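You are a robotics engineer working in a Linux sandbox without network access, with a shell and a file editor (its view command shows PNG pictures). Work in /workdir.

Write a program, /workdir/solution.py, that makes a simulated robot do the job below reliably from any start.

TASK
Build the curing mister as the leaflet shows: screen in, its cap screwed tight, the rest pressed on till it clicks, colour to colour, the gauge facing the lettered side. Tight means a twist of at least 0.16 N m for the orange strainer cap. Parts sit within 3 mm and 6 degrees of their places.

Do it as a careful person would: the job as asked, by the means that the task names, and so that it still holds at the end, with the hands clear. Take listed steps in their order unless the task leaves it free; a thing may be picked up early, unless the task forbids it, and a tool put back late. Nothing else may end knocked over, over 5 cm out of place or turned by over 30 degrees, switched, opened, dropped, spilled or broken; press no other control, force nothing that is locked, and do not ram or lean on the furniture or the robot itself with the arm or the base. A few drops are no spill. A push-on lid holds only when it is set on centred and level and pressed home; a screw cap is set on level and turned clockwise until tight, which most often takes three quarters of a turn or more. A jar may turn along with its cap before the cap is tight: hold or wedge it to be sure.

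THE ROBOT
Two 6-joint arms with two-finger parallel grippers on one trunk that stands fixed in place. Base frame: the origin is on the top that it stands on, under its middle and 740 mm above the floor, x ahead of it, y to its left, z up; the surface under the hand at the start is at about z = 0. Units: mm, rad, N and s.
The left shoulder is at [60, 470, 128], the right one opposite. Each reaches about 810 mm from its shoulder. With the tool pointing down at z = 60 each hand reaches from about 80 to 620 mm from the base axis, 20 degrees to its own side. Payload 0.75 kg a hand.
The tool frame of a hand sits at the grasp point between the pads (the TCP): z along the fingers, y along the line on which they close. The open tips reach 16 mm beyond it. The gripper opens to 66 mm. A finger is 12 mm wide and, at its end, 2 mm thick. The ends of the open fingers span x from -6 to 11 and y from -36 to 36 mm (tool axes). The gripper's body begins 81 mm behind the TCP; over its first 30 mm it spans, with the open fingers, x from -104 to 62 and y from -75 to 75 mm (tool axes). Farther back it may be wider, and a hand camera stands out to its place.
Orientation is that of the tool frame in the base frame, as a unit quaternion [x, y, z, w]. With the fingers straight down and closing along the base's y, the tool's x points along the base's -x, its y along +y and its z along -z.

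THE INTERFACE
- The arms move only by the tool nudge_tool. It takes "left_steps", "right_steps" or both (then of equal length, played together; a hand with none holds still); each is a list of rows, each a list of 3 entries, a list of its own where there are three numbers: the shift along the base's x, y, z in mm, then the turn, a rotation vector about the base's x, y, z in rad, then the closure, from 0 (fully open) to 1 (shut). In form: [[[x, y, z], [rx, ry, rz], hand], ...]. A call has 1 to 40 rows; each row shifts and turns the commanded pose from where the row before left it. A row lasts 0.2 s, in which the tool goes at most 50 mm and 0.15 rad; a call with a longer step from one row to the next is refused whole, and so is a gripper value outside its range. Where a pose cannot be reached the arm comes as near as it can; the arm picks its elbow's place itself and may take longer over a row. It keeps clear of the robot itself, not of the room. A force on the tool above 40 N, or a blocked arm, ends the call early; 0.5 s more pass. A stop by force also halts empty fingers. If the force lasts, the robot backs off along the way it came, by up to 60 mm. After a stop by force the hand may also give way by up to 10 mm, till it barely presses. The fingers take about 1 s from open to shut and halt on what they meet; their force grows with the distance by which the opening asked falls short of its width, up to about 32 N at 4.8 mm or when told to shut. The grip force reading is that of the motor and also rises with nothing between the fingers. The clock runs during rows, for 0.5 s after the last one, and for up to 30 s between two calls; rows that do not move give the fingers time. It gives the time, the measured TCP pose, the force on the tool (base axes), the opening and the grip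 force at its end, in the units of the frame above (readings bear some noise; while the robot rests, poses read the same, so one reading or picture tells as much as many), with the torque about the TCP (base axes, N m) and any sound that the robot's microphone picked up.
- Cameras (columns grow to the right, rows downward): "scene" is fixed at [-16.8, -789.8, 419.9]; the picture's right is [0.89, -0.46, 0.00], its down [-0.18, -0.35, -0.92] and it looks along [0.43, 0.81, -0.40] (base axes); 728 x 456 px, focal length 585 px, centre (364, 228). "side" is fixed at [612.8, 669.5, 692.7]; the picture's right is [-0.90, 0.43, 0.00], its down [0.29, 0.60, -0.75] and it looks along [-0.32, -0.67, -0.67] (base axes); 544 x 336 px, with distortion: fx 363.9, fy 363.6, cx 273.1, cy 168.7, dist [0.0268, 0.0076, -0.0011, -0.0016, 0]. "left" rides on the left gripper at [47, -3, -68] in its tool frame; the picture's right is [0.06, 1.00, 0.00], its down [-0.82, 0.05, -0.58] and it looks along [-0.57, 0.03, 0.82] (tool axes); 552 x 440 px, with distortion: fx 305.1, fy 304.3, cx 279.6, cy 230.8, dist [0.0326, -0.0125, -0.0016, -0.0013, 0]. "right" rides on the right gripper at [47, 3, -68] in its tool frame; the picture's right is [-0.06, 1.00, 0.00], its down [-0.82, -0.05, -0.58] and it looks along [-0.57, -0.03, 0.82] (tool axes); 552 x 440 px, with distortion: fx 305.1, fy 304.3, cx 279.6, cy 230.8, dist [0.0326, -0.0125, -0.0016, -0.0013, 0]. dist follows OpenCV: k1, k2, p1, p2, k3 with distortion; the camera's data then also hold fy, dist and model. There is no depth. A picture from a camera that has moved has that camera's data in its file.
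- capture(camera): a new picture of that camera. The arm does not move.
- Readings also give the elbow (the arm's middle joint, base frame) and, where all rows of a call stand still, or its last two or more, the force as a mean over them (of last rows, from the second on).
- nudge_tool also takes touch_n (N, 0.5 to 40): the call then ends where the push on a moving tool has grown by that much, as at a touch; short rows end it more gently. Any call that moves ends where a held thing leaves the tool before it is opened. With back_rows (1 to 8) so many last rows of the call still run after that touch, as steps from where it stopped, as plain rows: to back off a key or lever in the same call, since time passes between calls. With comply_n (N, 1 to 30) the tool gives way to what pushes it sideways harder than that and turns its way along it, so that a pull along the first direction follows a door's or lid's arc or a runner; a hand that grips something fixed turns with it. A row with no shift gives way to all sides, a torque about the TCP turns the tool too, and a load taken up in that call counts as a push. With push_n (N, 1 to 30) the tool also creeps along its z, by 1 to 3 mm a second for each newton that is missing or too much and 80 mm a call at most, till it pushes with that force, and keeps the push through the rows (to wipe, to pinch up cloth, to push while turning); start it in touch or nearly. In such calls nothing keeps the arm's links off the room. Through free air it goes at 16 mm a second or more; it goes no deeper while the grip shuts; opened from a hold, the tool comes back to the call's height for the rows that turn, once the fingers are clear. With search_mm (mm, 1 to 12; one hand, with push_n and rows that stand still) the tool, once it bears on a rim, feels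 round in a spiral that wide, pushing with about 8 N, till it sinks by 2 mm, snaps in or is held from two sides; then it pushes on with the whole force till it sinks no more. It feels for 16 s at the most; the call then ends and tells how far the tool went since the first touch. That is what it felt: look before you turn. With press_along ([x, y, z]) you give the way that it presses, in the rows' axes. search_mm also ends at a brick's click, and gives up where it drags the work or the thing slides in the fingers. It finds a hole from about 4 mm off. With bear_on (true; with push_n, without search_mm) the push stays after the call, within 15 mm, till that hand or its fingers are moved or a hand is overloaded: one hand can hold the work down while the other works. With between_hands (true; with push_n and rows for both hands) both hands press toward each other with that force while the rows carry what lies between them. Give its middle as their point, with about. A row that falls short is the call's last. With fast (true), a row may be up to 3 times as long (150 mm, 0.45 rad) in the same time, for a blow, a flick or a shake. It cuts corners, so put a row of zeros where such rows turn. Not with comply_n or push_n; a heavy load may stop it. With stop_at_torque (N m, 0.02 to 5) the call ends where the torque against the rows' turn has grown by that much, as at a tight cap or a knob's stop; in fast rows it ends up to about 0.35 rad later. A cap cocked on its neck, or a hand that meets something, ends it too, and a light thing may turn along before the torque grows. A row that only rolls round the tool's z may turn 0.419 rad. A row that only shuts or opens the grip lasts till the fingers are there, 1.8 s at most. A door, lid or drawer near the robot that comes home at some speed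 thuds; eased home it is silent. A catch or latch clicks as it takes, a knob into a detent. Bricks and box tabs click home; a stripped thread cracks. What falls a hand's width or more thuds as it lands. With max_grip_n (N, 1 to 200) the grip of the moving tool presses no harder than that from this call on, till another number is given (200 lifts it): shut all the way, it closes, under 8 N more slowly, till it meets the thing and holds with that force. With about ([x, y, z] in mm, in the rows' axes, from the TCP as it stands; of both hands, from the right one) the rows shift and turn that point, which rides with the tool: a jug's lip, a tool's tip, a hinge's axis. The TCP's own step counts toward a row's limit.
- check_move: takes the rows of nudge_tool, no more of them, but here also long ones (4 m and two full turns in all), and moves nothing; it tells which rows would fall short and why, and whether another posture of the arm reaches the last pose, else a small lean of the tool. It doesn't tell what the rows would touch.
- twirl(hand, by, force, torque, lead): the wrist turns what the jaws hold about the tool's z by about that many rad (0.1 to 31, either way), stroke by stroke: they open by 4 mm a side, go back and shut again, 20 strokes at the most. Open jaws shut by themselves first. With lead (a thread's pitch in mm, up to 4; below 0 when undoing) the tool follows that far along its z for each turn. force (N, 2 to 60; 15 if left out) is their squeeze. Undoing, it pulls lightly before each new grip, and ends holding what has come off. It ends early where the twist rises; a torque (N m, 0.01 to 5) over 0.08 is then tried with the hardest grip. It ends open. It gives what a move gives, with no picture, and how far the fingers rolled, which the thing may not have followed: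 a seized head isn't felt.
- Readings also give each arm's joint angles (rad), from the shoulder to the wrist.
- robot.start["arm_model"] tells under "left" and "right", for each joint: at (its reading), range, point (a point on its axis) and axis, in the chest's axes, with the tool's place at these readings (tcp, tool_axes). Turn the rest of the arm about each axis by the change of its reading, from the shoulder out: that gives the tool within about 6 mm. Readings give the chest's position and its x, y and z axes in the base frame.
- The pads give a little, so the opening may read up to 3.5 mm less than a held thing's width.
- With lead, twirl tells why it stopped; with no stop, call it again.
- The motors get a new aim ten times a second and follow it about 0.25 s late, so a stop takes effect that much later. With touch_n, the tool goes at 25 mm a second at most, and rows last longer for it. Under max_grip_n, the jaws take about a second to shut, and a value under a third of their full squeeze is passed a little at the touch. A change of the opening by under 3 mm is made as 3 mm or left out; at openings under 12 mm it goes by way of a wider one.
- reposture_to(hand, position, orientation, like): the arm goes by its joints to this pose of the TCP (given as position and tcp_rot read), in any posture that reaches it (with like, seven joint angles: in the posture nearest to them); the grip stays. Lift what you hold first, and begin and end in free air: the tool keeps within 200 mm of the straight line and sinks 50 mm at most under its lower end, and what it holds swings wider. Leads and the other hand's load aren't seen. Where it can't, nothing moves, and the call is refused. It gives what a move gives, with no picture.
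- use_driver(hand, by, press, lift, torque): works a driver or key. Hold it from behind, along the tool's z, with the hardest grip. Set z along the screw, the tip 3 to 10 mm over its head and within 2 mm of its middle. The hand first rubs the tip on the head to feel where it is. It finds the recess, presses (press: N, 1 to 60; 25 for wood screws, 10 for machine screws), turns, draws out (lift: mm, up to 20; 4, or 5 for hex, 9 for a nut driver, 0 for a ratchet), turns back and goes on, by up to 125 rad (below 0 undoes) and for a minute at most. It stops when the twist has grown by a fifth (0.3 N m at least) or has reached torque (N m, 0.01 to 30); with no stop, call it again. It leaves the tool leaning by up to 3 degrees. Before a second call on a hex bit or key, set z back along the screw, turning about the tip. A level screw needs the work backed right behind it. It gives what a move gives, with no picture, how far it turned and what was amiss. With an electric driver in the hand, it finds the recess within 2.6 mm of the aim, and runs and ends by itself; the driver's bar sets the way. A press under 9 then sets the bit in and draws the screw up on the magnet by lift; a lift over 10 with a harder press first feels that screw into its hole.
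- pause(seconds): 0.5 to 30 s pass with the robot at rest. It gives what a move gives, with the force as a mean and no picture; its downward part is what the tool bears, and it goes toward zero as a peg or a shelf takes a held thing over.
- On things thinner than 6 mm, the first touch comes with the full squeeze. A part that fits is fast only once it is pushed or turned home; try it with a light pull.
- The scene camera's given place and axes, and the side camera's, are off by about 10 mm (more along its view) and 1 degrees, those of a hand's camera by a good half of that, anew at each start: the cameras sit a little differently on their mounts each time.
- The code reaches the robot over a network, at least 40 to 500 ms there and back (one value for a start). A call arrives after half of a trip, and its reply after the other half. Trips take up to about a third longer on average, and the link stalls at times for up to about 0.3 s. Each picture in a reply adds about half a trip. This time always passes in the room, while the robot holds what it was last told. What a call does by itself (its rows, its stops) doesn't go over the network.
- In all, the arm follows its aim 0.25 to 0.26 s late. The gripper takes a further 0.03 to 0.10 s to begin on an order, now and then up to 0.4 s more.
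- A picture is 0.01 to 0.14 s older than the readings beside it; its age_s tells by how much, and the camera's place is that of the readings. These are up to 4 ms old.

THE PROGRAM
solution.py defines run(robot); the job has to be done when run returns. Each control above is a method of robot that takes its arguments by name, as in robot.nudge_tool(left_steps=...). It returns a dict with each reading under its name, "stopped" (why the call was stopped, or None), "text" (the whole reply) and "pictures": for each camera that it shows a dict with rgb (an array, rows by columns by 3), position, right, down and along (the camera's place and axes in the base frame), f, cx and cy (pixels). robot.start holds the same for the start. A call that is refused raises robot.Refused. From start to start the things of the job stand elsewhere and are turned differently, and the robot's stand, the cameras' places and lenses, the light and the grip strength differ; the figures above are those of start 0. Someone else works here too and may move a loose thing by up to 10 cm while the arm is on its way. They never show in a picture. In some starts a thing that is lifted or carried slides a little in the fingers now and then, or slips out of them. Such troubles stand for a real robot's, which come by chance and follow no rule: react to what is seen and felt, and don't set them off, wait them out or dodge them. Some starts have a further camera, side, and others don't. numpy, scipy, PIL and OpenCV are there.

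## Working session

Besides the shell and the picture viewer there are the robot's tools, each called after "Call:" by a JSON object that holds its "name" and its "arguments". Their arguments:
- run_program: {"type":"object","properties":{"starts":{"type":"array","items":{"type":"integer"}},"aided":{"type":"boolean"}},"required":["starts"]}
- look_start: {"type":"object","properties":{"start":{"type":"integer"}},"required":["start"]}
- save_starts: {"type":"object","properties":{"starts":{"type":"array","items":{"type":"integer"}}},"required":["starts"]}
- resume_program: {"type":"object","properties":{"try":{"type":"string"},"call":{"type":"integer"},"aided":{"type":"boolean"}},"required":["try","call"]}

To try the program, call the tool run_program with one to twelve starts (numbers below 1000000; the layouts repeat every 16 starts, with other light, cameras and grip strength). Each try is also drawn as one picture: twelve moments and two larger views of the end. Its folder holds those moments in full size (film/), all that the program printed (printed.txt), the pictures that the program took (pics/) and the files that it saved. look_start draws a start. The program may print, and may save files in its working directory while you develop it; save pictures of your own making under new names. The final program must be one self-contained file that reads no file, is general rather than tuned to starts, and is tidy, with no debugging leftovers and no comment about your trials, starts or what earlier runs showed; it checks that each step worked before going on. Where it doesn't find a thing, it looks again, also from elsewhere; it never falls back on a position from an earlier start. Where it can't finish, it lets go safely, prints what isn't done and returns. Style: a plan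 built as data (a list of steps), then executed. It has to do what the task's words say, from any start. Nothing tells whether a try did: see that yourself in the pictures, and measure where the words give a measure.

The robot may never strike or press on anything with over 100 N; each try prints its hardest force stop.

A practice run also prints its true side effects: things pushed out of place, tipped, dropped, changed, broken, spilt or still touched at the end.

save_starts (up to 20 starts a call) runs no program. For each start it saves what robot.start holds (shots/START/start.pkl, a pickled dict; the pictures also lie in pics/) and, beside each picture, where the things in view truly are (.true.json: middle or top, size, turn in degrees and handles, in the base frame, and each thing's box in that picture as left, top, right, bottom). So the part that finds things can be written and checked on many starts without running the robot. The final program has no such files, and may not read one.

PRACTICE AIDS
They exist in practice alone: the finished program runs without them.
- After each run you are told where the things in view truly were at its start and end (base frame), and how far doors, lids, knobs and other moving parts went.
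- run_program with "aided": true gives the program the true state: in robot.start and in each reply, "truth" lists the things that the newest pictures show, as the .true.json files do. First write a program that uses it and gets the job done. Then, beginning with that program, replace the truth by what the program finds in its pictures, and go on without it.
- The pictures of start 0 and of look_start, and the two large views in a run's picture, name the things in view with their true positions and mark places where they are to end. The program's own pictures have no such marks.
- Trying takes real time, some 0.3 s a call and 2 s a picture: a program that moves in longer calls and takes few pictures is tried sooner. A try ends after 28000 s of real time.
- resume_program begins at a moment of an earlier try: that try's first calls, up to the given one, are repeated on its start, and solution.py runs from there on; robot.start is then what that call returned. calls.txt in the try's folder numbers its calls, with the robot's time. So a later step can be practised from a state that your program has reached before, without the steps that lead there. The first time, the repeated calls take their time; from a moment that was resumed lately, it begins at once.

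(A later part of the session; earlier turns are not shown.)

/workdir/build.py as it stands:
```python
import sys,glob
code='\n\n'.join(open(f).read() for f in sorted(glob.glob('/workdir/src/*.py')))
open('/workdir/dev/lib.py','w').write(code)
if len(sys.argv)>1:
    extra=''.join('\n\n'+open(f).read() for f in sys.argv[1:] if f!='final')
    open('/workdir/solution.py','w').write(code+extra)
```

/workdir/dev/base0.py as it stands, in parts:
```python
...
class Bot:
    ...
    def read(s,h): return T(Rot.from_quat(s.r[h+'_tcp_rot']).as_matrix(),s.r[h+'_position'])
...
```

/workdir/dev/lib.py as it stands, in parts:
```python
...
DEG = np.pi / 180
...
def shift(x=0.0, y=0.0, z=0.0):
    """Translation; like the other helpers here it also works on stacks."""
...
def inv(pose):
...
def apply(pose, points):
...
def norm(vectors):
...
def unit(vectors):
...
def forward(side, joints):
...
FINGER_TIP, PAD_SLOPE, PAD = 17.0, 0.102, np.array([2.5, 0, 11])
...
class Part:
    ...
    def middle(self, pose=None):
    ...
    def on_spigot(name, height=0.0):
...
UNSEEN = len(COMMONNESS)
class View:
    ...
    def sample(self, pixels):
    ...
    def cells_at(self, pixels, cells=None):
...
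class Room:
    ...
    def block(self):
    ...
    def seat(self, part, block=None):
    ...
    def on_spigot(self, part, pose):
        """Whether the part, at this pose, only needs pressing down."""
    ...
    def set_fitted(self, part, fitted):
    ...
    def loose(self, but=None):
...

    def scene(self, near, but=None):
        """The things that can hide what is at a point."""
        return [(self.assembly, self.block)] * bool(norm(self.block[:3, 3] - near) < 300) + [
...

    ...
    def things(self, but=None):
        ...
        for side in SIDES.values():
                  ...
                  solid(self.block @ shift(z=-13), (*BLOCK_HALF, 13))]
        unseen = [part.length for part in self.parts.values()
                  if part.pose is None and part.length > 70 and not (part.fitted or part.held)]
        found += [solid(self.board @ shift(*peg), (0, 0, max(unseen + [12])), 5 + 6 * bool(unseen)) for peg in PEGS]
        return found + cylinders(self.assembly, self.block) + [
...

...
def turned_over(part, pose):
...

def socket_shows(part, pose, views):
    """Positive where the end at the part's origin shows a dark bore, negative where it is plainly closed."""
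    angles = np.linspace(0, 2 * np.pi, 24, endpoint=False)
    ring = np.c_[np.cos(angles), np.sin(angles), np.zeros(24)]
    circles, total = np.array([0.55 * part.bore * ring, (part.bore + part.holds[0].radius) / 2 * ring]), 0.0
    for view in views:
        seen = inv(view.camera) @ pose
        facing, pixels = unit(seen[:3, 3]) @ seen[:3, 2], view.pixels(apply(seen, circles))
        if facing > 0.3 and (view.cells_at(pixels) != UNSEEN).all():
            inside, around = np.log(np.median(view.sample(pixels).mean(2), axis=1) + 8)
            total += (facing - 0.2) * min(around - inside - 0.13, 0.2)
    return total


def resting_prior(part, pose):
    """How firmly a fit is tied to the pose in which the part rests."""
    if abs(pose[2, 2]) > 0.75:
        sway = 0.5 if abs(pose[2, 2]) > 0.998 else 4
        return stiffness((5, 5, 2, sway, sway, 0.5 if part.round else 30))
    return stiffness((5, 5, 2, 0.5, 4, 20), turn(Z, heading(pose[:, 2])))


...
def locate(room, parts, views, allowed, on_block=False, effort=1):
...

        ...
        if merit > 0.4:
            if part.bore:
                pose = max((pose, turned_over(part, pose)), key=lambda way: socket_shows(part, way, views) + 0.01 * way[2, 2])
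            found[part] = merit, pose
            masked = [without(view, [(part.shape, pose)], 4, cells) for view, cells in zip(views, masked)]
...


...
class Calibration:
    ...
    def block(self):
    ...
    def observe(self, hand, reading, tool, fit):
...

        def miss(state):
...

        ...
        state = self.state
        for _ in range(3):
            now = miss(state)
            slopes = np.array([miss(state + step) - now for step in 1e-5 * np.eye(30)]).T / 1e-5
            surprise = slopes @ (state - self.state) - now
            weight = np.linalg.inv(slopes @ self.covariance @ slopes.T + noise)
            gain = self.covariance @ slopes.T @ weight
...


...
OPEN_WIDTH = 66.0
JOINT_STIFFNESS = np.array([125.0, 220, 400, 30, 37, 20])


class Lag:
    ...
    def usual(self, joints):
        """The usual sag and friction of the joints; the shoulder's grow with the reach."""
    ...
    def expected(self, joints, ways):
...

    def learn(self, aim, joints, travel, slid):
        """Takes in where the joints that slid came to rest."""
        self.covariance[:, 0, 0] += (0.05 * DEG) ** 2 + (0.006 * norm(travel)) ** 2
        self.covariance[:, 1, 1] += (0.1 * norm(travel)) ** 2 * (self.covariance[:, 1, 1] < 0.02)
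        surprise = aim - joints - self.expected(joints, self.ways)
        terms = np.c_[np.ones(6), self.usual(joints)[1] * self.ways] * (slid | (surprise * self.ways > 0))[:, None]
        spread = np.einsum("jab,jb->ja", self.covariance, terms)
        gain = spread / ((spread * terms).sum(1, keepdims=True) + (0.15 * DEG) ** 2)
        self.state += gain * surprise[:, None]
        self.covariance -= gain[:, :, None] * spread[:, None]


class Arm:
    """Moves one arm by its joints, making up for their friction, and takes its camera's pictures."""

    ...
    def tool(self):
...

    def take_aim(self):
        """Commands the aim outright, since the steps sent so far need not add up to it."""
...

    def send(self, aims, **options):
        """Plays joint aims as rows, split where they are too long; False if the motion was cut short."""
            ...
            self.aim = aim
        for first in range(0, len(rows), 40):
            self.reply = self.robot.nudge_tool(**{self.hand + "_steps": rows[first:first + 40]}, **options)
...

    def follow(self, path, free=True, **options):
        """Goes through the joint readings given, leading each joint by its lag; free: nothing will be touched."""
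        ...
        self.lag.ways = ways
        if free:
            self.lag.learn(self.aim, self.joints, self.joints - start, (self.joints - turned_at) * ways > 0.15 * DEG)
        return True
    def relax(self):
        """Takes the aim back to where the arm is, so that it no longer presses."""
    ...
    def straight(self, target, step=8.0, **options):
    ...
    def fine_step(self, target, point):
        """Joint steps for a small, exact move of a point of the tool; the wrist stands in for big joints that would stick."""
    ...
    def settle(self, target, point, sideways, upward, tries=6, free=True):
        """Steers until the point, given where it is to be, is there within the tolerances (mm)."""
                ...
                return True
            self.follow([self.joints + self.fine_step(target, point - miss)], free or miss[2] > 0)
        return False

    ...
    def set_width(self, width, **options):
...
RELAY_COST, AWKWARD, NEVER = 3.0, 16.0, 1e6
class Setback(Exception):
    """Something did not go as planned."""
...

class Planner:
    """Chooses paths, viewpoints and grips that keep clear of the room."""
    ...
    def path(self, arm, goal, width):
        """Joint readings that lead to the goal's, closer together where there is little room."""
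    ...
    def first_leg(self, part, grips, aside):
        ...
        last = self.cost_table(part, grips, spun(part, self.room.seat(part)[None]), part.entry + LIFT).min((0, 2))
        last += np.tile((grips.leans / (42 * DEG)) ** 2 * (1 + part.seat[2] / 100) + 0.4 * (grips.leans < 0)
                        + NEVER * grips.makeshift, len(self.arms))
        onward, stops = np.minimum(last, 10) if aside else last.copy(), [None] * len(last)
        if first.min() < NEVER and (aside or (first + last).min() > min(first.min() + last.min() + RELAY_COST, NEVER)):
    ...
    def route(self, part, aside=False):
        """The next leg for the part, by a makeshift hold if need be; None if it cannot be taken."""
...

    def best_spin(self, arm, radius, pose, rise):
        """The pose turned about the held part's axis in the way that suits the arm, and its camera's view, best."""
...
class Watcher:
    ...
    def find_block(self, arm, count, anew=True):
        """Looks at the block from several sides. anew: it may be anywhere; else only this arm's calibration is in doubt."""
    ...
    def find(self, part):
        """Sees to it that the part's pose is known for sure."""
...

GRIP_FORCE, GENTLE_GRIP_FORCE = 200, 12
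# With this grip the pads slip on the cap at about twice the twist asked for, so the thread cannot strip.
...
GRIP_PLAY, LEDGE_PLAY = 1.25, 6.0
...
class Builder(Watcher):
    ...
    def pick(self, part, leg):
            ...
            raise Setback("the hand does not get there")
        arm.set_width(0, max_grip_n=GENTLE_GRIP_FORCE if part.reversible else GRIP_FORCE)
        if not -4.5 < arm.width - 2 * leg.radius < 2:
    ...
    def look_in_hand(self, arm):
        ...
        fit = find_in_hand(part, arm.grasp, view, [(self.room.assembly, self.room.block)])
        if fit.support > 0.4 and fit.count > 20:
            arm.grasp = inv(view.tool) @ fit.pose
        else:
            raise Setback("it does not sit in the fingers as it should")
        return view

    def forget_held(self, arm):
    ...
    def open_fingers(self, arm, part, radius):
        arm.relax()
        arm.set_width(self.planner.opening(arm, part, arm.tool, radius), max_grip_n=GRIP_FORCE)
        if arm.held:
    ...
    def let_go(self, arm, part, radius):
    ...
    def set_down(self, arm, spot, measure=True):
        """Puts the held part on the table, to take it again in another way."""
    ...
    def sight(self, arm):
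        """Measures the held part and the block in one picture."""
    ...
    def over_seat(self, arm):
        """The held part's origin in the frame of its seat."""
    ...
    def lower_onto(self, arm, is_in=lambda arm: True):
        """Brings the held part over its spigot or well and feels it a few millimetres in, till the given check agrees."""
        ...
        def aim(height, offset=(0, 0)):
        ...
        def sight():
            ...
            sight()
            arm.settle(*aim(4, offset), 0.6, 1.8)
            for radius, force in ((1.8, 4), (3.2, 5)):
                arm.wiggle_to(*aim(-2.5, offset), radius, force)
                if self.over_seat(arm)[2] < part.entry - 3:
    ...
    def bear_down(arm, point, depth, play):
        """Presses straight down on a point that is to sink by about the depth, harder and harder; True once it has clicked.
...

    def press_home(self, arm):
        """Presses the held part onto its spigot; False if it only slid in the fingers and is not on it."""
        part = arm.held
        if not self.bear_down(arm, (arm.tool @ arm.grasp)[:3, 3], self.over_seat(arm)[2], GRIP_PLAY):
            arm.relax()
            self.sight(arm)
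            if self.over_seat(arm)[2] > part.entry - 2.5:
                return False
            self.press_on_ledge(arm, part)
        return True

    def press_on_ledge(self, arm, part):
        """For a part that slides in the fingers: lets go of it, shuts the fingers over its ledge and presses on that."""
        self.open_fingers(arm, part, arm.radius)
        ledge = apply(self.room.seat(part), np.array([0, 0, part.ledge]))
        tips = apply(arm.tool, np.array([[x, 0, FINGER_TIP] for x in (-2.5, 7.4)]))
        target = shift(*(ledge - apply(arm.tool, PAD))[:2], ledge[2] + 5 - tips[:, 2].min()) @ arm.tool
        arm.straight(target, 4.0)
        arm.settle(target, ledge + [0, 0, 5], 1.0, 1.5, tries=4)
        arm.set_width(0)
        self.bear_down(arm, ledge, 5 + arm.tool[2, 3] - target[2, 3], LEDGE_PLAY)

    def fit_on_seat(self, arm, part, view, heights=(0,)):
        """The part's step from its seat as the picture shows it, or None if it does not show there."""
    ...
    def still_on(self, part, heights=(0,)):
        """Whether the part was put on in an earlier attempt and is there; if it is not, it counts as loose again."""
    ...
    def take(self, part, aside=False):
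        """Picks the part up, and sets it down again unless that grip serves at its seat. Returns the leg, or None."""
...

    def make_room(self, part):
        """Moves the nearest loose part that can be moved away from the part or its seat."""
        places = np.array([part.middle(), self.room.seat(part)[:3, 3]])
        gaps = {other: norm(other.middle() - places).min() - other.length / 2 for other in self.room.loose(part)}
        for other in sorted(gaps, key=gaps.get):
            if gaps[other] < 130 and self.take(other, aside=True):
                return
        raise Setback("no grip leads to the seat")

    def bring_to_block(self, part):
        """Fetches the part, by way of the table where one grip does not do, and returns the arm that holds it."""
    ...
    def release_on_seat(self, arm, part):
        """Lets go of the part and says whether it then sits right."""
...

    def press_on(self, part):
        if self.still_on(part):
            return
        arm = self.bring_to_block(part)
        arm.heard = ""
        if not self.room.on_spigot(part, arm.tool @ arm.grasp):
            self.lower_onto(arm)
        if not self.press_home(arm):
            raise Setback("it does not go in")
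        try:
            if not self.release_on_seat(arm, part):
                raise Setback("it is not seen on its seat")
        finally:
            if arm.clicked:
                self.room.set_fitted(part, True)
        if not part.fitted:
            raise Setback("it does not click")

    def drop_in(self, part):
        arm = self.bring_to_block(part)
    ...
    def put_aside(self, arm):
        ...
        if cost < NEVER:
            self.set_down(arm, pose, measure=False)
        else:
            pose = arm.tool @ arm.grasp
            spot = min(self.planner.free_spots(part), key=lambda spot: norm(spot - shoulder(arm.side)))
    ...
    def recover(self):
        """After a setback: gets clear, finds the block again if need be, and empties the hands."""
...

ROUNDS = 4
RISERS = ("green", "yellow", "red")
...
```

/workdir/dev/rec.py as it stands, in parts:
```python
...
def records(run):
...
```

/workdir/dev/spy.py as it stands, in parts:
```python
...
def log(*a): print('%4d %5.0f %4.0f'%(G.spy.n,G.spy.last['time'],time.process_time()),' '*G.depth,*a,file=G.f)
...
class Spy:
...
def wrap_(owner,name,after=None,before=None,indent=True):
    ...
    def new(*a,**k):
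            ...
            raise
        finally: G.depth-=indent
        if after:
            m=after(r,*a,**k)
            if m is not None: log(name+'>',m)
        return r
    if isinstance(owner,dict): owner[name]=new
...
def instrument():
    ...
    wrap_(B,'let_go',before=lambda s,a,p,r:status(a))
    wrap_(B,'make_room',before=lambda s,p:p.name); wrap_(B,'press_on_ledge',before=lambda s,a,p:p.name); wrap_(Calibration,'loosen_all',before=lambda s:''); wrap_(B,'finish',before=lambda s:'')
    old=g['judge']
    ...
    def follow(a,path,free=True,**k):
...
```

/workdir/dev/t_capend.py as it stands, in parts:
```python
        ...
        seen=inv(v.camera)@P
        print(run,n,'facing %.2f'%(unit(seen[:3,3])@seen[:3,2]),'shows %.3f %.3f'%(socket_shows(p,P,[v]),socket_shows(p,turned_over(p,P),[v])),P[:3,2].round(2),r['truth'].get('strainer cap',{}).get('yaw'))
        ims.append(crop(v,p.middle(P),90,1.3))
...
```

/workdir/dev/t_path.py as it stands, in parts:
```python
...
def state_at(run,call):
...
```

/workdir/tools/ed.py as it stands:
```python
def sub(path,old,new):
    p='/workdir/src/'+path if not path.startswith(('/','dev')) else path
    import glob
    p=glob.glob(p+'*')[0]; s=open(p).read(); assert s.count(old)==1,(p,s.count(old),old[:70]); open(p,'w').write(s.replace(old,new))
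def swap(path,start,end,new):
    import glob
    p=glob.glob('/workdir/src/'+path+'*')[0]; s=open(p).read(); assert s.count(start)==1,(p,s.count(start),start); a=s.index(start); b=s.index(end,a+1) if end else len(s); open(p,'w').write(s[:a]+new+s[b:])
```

```bash
cd /workdir; cat > /tmp/e1.py <<'E'
exec(open('/workdir/tools/ed.py').read())
# 1 lag
swap('50','    def learn(self, aim','class Arm:','''    def learn(self, aim, joints, travel, slid):
        """Takes in where the joints that slid came to rest, unless they are so far off that they must have met something."""
        self.covariance[:, 0, 0] += (0.05 * DEG) ** 2 + (0.006 * norm(travel)) ** 2
        self.covariance[:, 1, 1] += (0.1 * norm(travel)) ** 2 * (self.covariance[:, 1, 1] < 0.02)
        surprise = aim - joints - self.expected(joints, self.ways)
        if abs(surprise).max() < 2.5 * DEG:
            terms = np.c_[np.ones(6), self.usual(joints)[1] * self.ways] * (slid | (surprise * self.ways > 0))[:, None]
            spread = np.einsum("jab,jb->ja", self.covariance, terms)
            gain = spread / ((spread * terms).sum(1, keepdims=True) + (0.15 * DEG) ** 2)
            self.state = np.clip(self.state + gain * surprise.clip(-DEG, DEG)[:, None], [-1.6 * DEG, 0.3], [1.6 * DEG, 2.5])
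            self.covariance -= gain[:, :, None] * spread[:, None]


''')
sub('50','JOINT_STIFFNESS = np.array([125.0, 220, 400, 30, 37, 20])\n','JOINT_STIFFNESS = np.array([125.0, 220, 400, 30, 37, 20])\nFRICTION_PUSH = 13.0  # Up to this, a push that is read may be only the joints\' friction.\n')
sub('50','        if free:\n            self.lag.learn','        if free and self.push < FRICTION_PUSH:\n            self.lag.learn')
swap('50','    def take_aim(self):','    def send(self','''    def take_note(self, reply):
        """Keeps the reply to a motion; False if the motion was cut short, which leaves the aim where the arm is."""
        self.reply, self.heard = reply, self.heard + str(reply.get("heard") or "")
        if reply["stopped"] or "out of reach" in reply["text"]:
            self.aim, self.lag.ways = self.joints + self.lag.expected(self.joints, 0), np.zeros(6)
            return False
        return True

    def take_aim(self):
        """Commands the aim outright, since the steps sent so far need not add up to it."""
        pose = forward(self.side, self.aim)
        with suppress(self.robot.Refused):
            self.take_note(self.robot.reposture_to(hand=self.hand, position=pose[:3, 3].tolist(), like=np.insert(self.aim, 2, 0).tolist(),
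                                                   orientation=Rotation.from_matrix(pose[:3, :3]).as_quat().tolist()))

''')
swap('50','        for first in range(0, len(rows), 40):','    def follow(self','''        return all(self.take_note(self.robot.nudge_tool(**{self.hand + "_steps": rows[first:first + 40]}, **options))
                   for first in range(0, len(rows), 40))

''')
sub('50','''            self.follow([self.joints + self.fine_step(target, point - miss)], free or miss[2] > 0)
''','''            went = self.follow([self.joints + self.fine_step(target, point - miss)], free or miss[2] > 0)
            if not went or self.push > 1.5 * FRICTION_PUSH:
                break
''')
# 2 bore
swap('40','def socket_shows(','def resting_prior','''def socket_shows(part, pose, views):
    """Positive where the end at the part's origin shows the sharp rim of a bore, negative where it is plainly closed."""
    angles = np.linspace(0, 2 * np.pi, 24, endpoint=False)
    circles = (part.bore + np.linspace(-1.5, 1.5, 13))[:, None, None] * np.c_[np.cos(angles), np.sin(angles), np.zeros(24)]
    total = 0.0
    for view in views:
        seen = inv(view.camera) @ pose
        facing, pixels = unit(seen[:3, 3]) @ seen[:3, 2], view.pixels(apply(seen, circles))
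        shown, greys = (view.cells_at(pixels) != UNSEEN).all(0), np.log(view.sample(pixels).mean(2) + 8)
        if facing > 0.3 and shown.sum() >= 12:
            total += (facing - 0.2) * min(np.percentile(abs(greys[6:] - greys[:-6]).max(0)[shown], 30) - 0.15, 0.2)
    return total


def right_way_round(part, pose, views):
    """For a part whose two ends differ only by its bore: positive where the views agree with the pose."""
    return socket_shows(part, pose, views) - socket_shows(part, turned_over(part, pose), views) if part.bore else 0.0


''')
sub('40','''            if part.bore:
                pose = max((pose, turned_over(part, pose)), key=lambda way: socket_shows(part, way, views) + 0.01 * way[2, 2])
''','''            if part.bore and right_way_round(part, pose, views) + 0.02 * pose[2, 2] < 0:
                pose = turned_over(part, pose)
''')
sub('80','''        if fit.support > 0.4 and fit.count > 20:
            arm.grasp = inv(view.tool) @ fit.pose
        else:
            raise Setback("it does not sit in the fingers as it should")
        return view
''','''        if fit.support < 0.4 or fit.count < 20:
            raise Setback("it does not sit in the fingers as it should")
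        arm.grasp = inv(view.tool) @ fit.pose
        if right_way_round(part, fit.pose, [view]) < -0.04:
            arm.grasp = turned_over(part, arm.grasp)
            raise Setback("it is the other way round")
        return view
''')
sub('80','''            sight()
            arm.settle(*aim(4, offset), 0.6, 1.8)
''','''            sight()
            if self.over_seat(arm)[2] > part.entry + 15 and arm.push > FRICTION_PUSH:
                raise Setback("something is in the way")
            arm.settle(*aim(4, offset), 0.6, 1.8)
''')
sub('80','''            self.set_down(arm, pose, measure=False)
''','''            self.set_down(arm, pose, measure=False)
            part.confirmed = False
''')
# 3 click
swap('80','    def press_on(self, part):','    def drop_in','''    def press_on(self, part):
        if self.still_on(part):
            return
        for arm in self.arms:
            arm.heard = ""
        try:
            arm = self.bring_to_block(part)
            if not self.room.on_spigot(part, arm.tool @ arm.grasp):
                self.lower_onto(arm)
            self.press_home(arm)
            if not self.release_on_seat(arm, part):
                raise Setback("it is not seen on its seat")
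        finally:
            if any(arm.clicked for arm in self.arms):
                self.leave_on_seat(part)
        if not part.fitted:
            raise Setback("it does not click")

''')
sub('80','''    def press_on(self, part):''','''    def leave_on_seat(self, part):
        """Counts the part as fitted, and lets go of it if it is still held."""
        if part.held:
            self.let_go(self.active, part, self.active.radius)
        self.room.set_fitted(part, True)

    def press_on(self, part):''')
# 4 ledge
swap('80','    def press_home(self, arm):','    def fit_on_seat','''    def press_home(self, arm):
        """Presses the held part down on its spigot."""
        part = arm.held
        if not self.bear_down(arm, (arm.tool @ arm.grasp)[:3, 3], self.over_seat(arm)[2], GRIP_PLAY):
            arm.relax()
            self.sight(arm)
            if self.over_seat(arm)[2] > part.entry - 2.5:
                raise Setback("it does not go in")
            self.press_on_ledge(arm, part, max(self.over_seat(arm)[2], 1) + 4)

    def press_on_ledge(self, arm, part, height):
        """For a part that slides in the fingers: lets go of it, shuts the fingers this high over its ledge and presses on that."""
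        self.open_fingers(arm, part, arm.radius)
        ledge = apply(self.room.seat(part), np.array([0, 0, part.ledge]))
        tips = apply(arm.tool, np.array([[x, 0, FINGER_TIP] for x in (-2.5, 7.4)]))
        target = shift(*(ledge - apply(arm.tool, PAD))[:2], ledge[2] + height - tips[:, 2].min()) @ arm.tool
        arm.straight(target, 4.0)
        arm.settle(target, ledge + [0, 0, height], 1.0, 1.5, tries=4)
        arm.set_width(0)
        self.bear_down(arm, ledge, height + arm.tool[2, 3] - target[2, 3], LEDGE_PLAY)

''')
# 5 make room
swap('80','    def make_room(self, part):','    def bring_to_block','''    def make_room(self, part):
        """For a part that cannot be taken: finds the risers that may be in the way, or moves a part that is."""
        unseen = self.room.unseen_risers()
        if unseen:
            self.find(unseen[0])
        elif not any(self.take(other, aside=True) for other in self.planner.in_the_way(part)):
            raise Setback("no grip leads to the seat")

''')
sub('38','''        unseen = [part.length for part in self.parts.values()
                  if part.pose is None and part.length > 70 and not (part.fitted or part.held)]
''','''        unseen = [part.length for part in self.unseen_risers()]
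''')
sub('38','''    def scene(self, near''','''    def unseen_risers(self):
        return [part for part in self.parts.values() if part.pose is None and part.length > 70 and not (part.fitted or part.held)]

    def scene(self, near''')
sub('60','''    def best_spin(self''','''    def in_the_way(self, part):
        """Loose parts without which there would be a route for the part, the decisive one first."""
        places, poses = np.array([part.middle(), self.room.seat(part)[:3, 3]]), {}
        try:
            for other in sorted(self.room.loose(part), key=lambda other: norm(other.middle() - places).min() - other.length / 2)[:4]:
                poses[other], other.pose = other.pose, shift(z=-1000)
                if self.route(part):
                    return list(poses)[::-1]
            return []
        finally:
            for other, pose in poses.items():
                other.pose = pose

    def best_spin(self''')
# 7, 8 leans
sub('60','''        last += np.tile((grips.leans / (42 * DEG)) ** 2 * (1 + part.seat[2] / 100) + 0.4 * (grips.leans < 0)
                        + NEVER * grips.makeshift, len(self.arms))
''','''        last += np.tile(lean_cost(part, grips.leans) + NEVER * grips.makeshift, len(self.arms))
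''')
sub('60','''class Planner:''','''def lean_cost(part, leans):
    """At the seat a leaning hand presses badly, and its camera may see the part end on or miss the block."""
    end_on = np.exp(-((leans + 28 * DEG) / (25 * DEG)) ** 2)
    return (leans / (42 * DEG)) ** 2 * (1 + part.seat[2] / 100) + 2 * end_on + 2.5 * (leans > 50 * DEG)


class Planner:''')
sub('80','''        finally:
            self.room.set_fitted(part, True)

    def tighten''','''        finally:
            self.room.set_fitted(part, True)
        self.find_block(self.active, 2)

    def tighten''')
sub('90','''        for _ in range(3):
            with suppress(Exception):
                builder.recover()
                break
''','''        for remedy in (builder.recover, builder.recover, builder.recover, builder.finish):
            with suppress(Exception):
                remedy()
                break
''')
sub('90','ROUNDS = 4','ROUNDS = 6')
sub('80','max_grip_n=GENTLE_GRIP_FORCE if part.reversible else GRIP_FORCE','max_grip_n=GRIP_FORCE')
sub('80','GRIP_FORCE, GENTLE_GRIP_FORCE = 200, 12','GRIP_FORCE = 200')
sub('dev/spy.py',"before=lambda s,a,p:p.name); wrap_(Calibration","before=lambda s,a,p,h:'%s %.1f'%(p.name,h)); wrap_(Planner,'in_the_way',after=lambda r,s,p:[o.name for o in r]); wrap_(g,'right_way_round',after=lambda r,p,P,v:'#%d %.2f'%(v[-1].n,r) if p.bore else None); wrap_(Calibration")
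E
python3 /tmp/e1.py && python3 build.py dev/spy.py && cd /tmp && python3 -c "import sys; sys.path.insert(0,'/workdir'); import solution" && cd /workdir/dev && sed -i 's/socket_shows(p,P,\[v\]),socket_shows(p,turned_over(p,P),\[v\])/right_way_round(p,P,[v]),0/' t_capend.py && python3 t_capend.py; cat t_sane.py | head -30
```

```text
022_start53 49 facing -0.34 shows 0.000 0.000 [ 1.    0.09 -0.02] -86.0
022_start53 50 facing 0.47 shows -0.031 0.000 [ 1.    0.09 -0.02] -86.0
022_start53 51 facing -0.63 shows -0.013 0.000 [ 1.    0.09 -0.02] -86.0
022_start53 52 facing -0.53 shows 0.000 0.000 [ 0.99  0.09 -0.1 ] -85.0
022_start53 53 facing -0.52 shows 0.000 0.000 [0.01 0.01 1.  ] -25.0
022_start53 54 facing -0.50 shows 0.000 0.000 [-0.03  0.    1.  ] -26.0
022_start49 33 facing 0.19 shows 0.000 0.000 [-1.   -0.07  0.01] -86.0
022_start49 34 facing -0.66 shows 0.028 0.000 [-1.   -0.07  0.01] -86.0
022_start49 35 facing 0.06 shows 0.000 0.000 [-1.   -0.07  0.01] -86.0
022_start49 36 facing 0.00 shows 0.000 0.000 [-1.   -0.07  0.01] -86.0
022_start49 37 facing -0.70 shows 0.037 0.000 [-1.   -0.07  0.01] -86.0
022_start49 38 facing 0.78 shows 0.103 0.000 [-1.   -0.07  0.01] -86.0
022_start49 39 facing -0.94 shows -0.133 0.000 [1.   0.08 0.03] -86.0
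022_start49 40 facing -0.93 shows -0.048 0.000 [ 0. -0.  1.] 128.0
from t_path import *
def show(l): return None if l is None else '%s r %.1f cost %.1f spot %s'%(l.arm.hand,l.radius,l.cost,None if l.spot is None else (l.spot[:3,3].round(),l.spot[:3,2].round(1)))
for run,call,name in (('019_start40',526,'green nozzle'),('019_start44',527,'green knob')):
    room,arms,pl,last=state_at(run,call); p=room.parts[name]
    t=time.time(); print(run,name,None if p.pose is None else (p.middle().round(),p.pose[:3,2].round(1)),show(pl.route(p)) if p.pose is not None else '','%.1fs'%(time.time()-t))
for run in sorted(glob.glob('/workdir/runs/019*')):
    run=run.split('/')[-1]
    R=records(run); r=[r for r in R.values() if r['board'] is not None and len(r['poses'])>10][0]
    room,arms,pl,last=state_at(run,r['call'])
    for p in room.loose():
        d=min(norm(p.middle()[:2]-shoulder(s)[:2]) for s in (1,-1))
        if d<260: t=time.time(); print(run,p.name,p.middle().round(),p.pose[:3,2].round(1),'foot %.0f'%d,show(pl.route(p)),'%.1fs'%(time.time()-t),flush=True)
```

```bash
cd /workdir; cat > /tmp/e2.py <<'E'
exec(open('/workdir/tools/ed.py').read())
sub('80','''            if self.over_seat(arm)[2] > part.entry + 15 and arm.push > FRICTION_PUSH:
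                raise Setback("something is in the way")
            arm.settle(*aim(4, offset), 0.6, 1.8)
''','''            arm.settle(*aim(4, offset), 0.6, 1.8)
            if self.over_seat(arm)[2] > part.entry + 12:
                raise Setback("something is in the way")
''')
E
python3 /tmp/e2.py && python3 build.py dev/spy.py && cd /tmp && python3 -c "import sys; sys.path.insert(0,'/workdir'); import solution" && cd /workdir/dev && cat > t_way.py <<'E'
from t_path import *
room,arms,pl,last=state_at('022_start51',872); p=room.parts['red nozzle']
R=records('022_start51'); p.pose=R[148]['poses']['red nozzle']
t=time.time(); print(pl.route(p),[o.name for o in pl.in_the_way(p)],time.time()-t,[(o.name,o.middle().round()) for o in room.loose()])
E
python3 t_way.py; python3 t_sane.py | head -8; cp -r /workdir/src /tmp/src_023
```

```text
None [] 1.3315505981445312 [('red knob', array([ 208., -283.,   23.])), ('yellow knob', array([ 93., -69.,  14.])), ('green knob', array([ 304., -312.,   20.])), ('red nozzle', array([341.,  14.,  21.])), ('gauge', array([398., 400.,  21.])), ('hose tail', array([404., 347.,  21.])), ('drain cap', array([166., 289.,   8.]))]
019_start40 green nozzle (array([ 409., -200.,   21.]), array([ 0.5, -0.9, -0. ])) right r 9.5 cost 10.7 spot None 0.1s
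019_start44 green knob (array([ 133., -326.,   15.]), array([ 0., -0., -1.])) right r 14.2 cost 8.3 spot (array([ 251., -220.,   28.]), array([-0.7,  0.7, -0.1])) 1.6s
019_start40 red knob [ 274. -363.   32.] [ 0.  0. -1.] foot 239 right r 14.2 cost 6.3 spot (array([298., -60.,  28.]), array([-0.8,  0.6, -0.1])) 1.4s
019_start40 strainer cap [219. 371.  31.] [ 0. -0.  1.] foot 188 left r 20.7 cost 1.0 spot None 0.1s
019_start40 drain cap [240. 315.  21.] [-0. -0.  1.] foot 237 left r 9.4 cost 1.9 spot None 0.1s
019_start41 red knob [ 158. -249.   13.] [0. 0. 1.] foot 242 right r 14.2 cost 1.0 spot None 0.1s
019_start41 strainer cap [138. 285.  22.] [-1.   0.1  0. ] foot 201 left r 20.7 cost 5.8 spot (array([271.,  87.,  33.]), array([-0.6, -0.8,  0. ])) 1.2s
019_start42 drain cap [184. 301.  22.] [0. 0. 1.] foot 210 left r 9.4 cost 2.3 spot None 0.1s
Traceback (most recent call last):
  File "/workdir/dev/t_sane.py", line 12, in <module>
    if d<260: t=time.time(); print(run,p.name,p.middle().round(),p.pose[:3,2].round(1),'foot %.0f'%d,show(pl.route(p)),'%.1fs'%(time.time()-t),flush=True)
                             ~~~~~^^^^^^^^^^^^^^^^^^^^^^^^^^^^^^^^^^^^^^^^^^^^^^^^^^^^^^^^^^^^^^^^^^^^^^^^^^^^^^^^^^^^^^^^^^^^^^^^^^^^^^^^^^^^^^^^^^^^^^^^
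BrokenPipeError: [Errno 32] Broken pipe
Exception ignored on flushing sys.stdout:
BrokenPipeError: [Errno 32] Broken pipe
```

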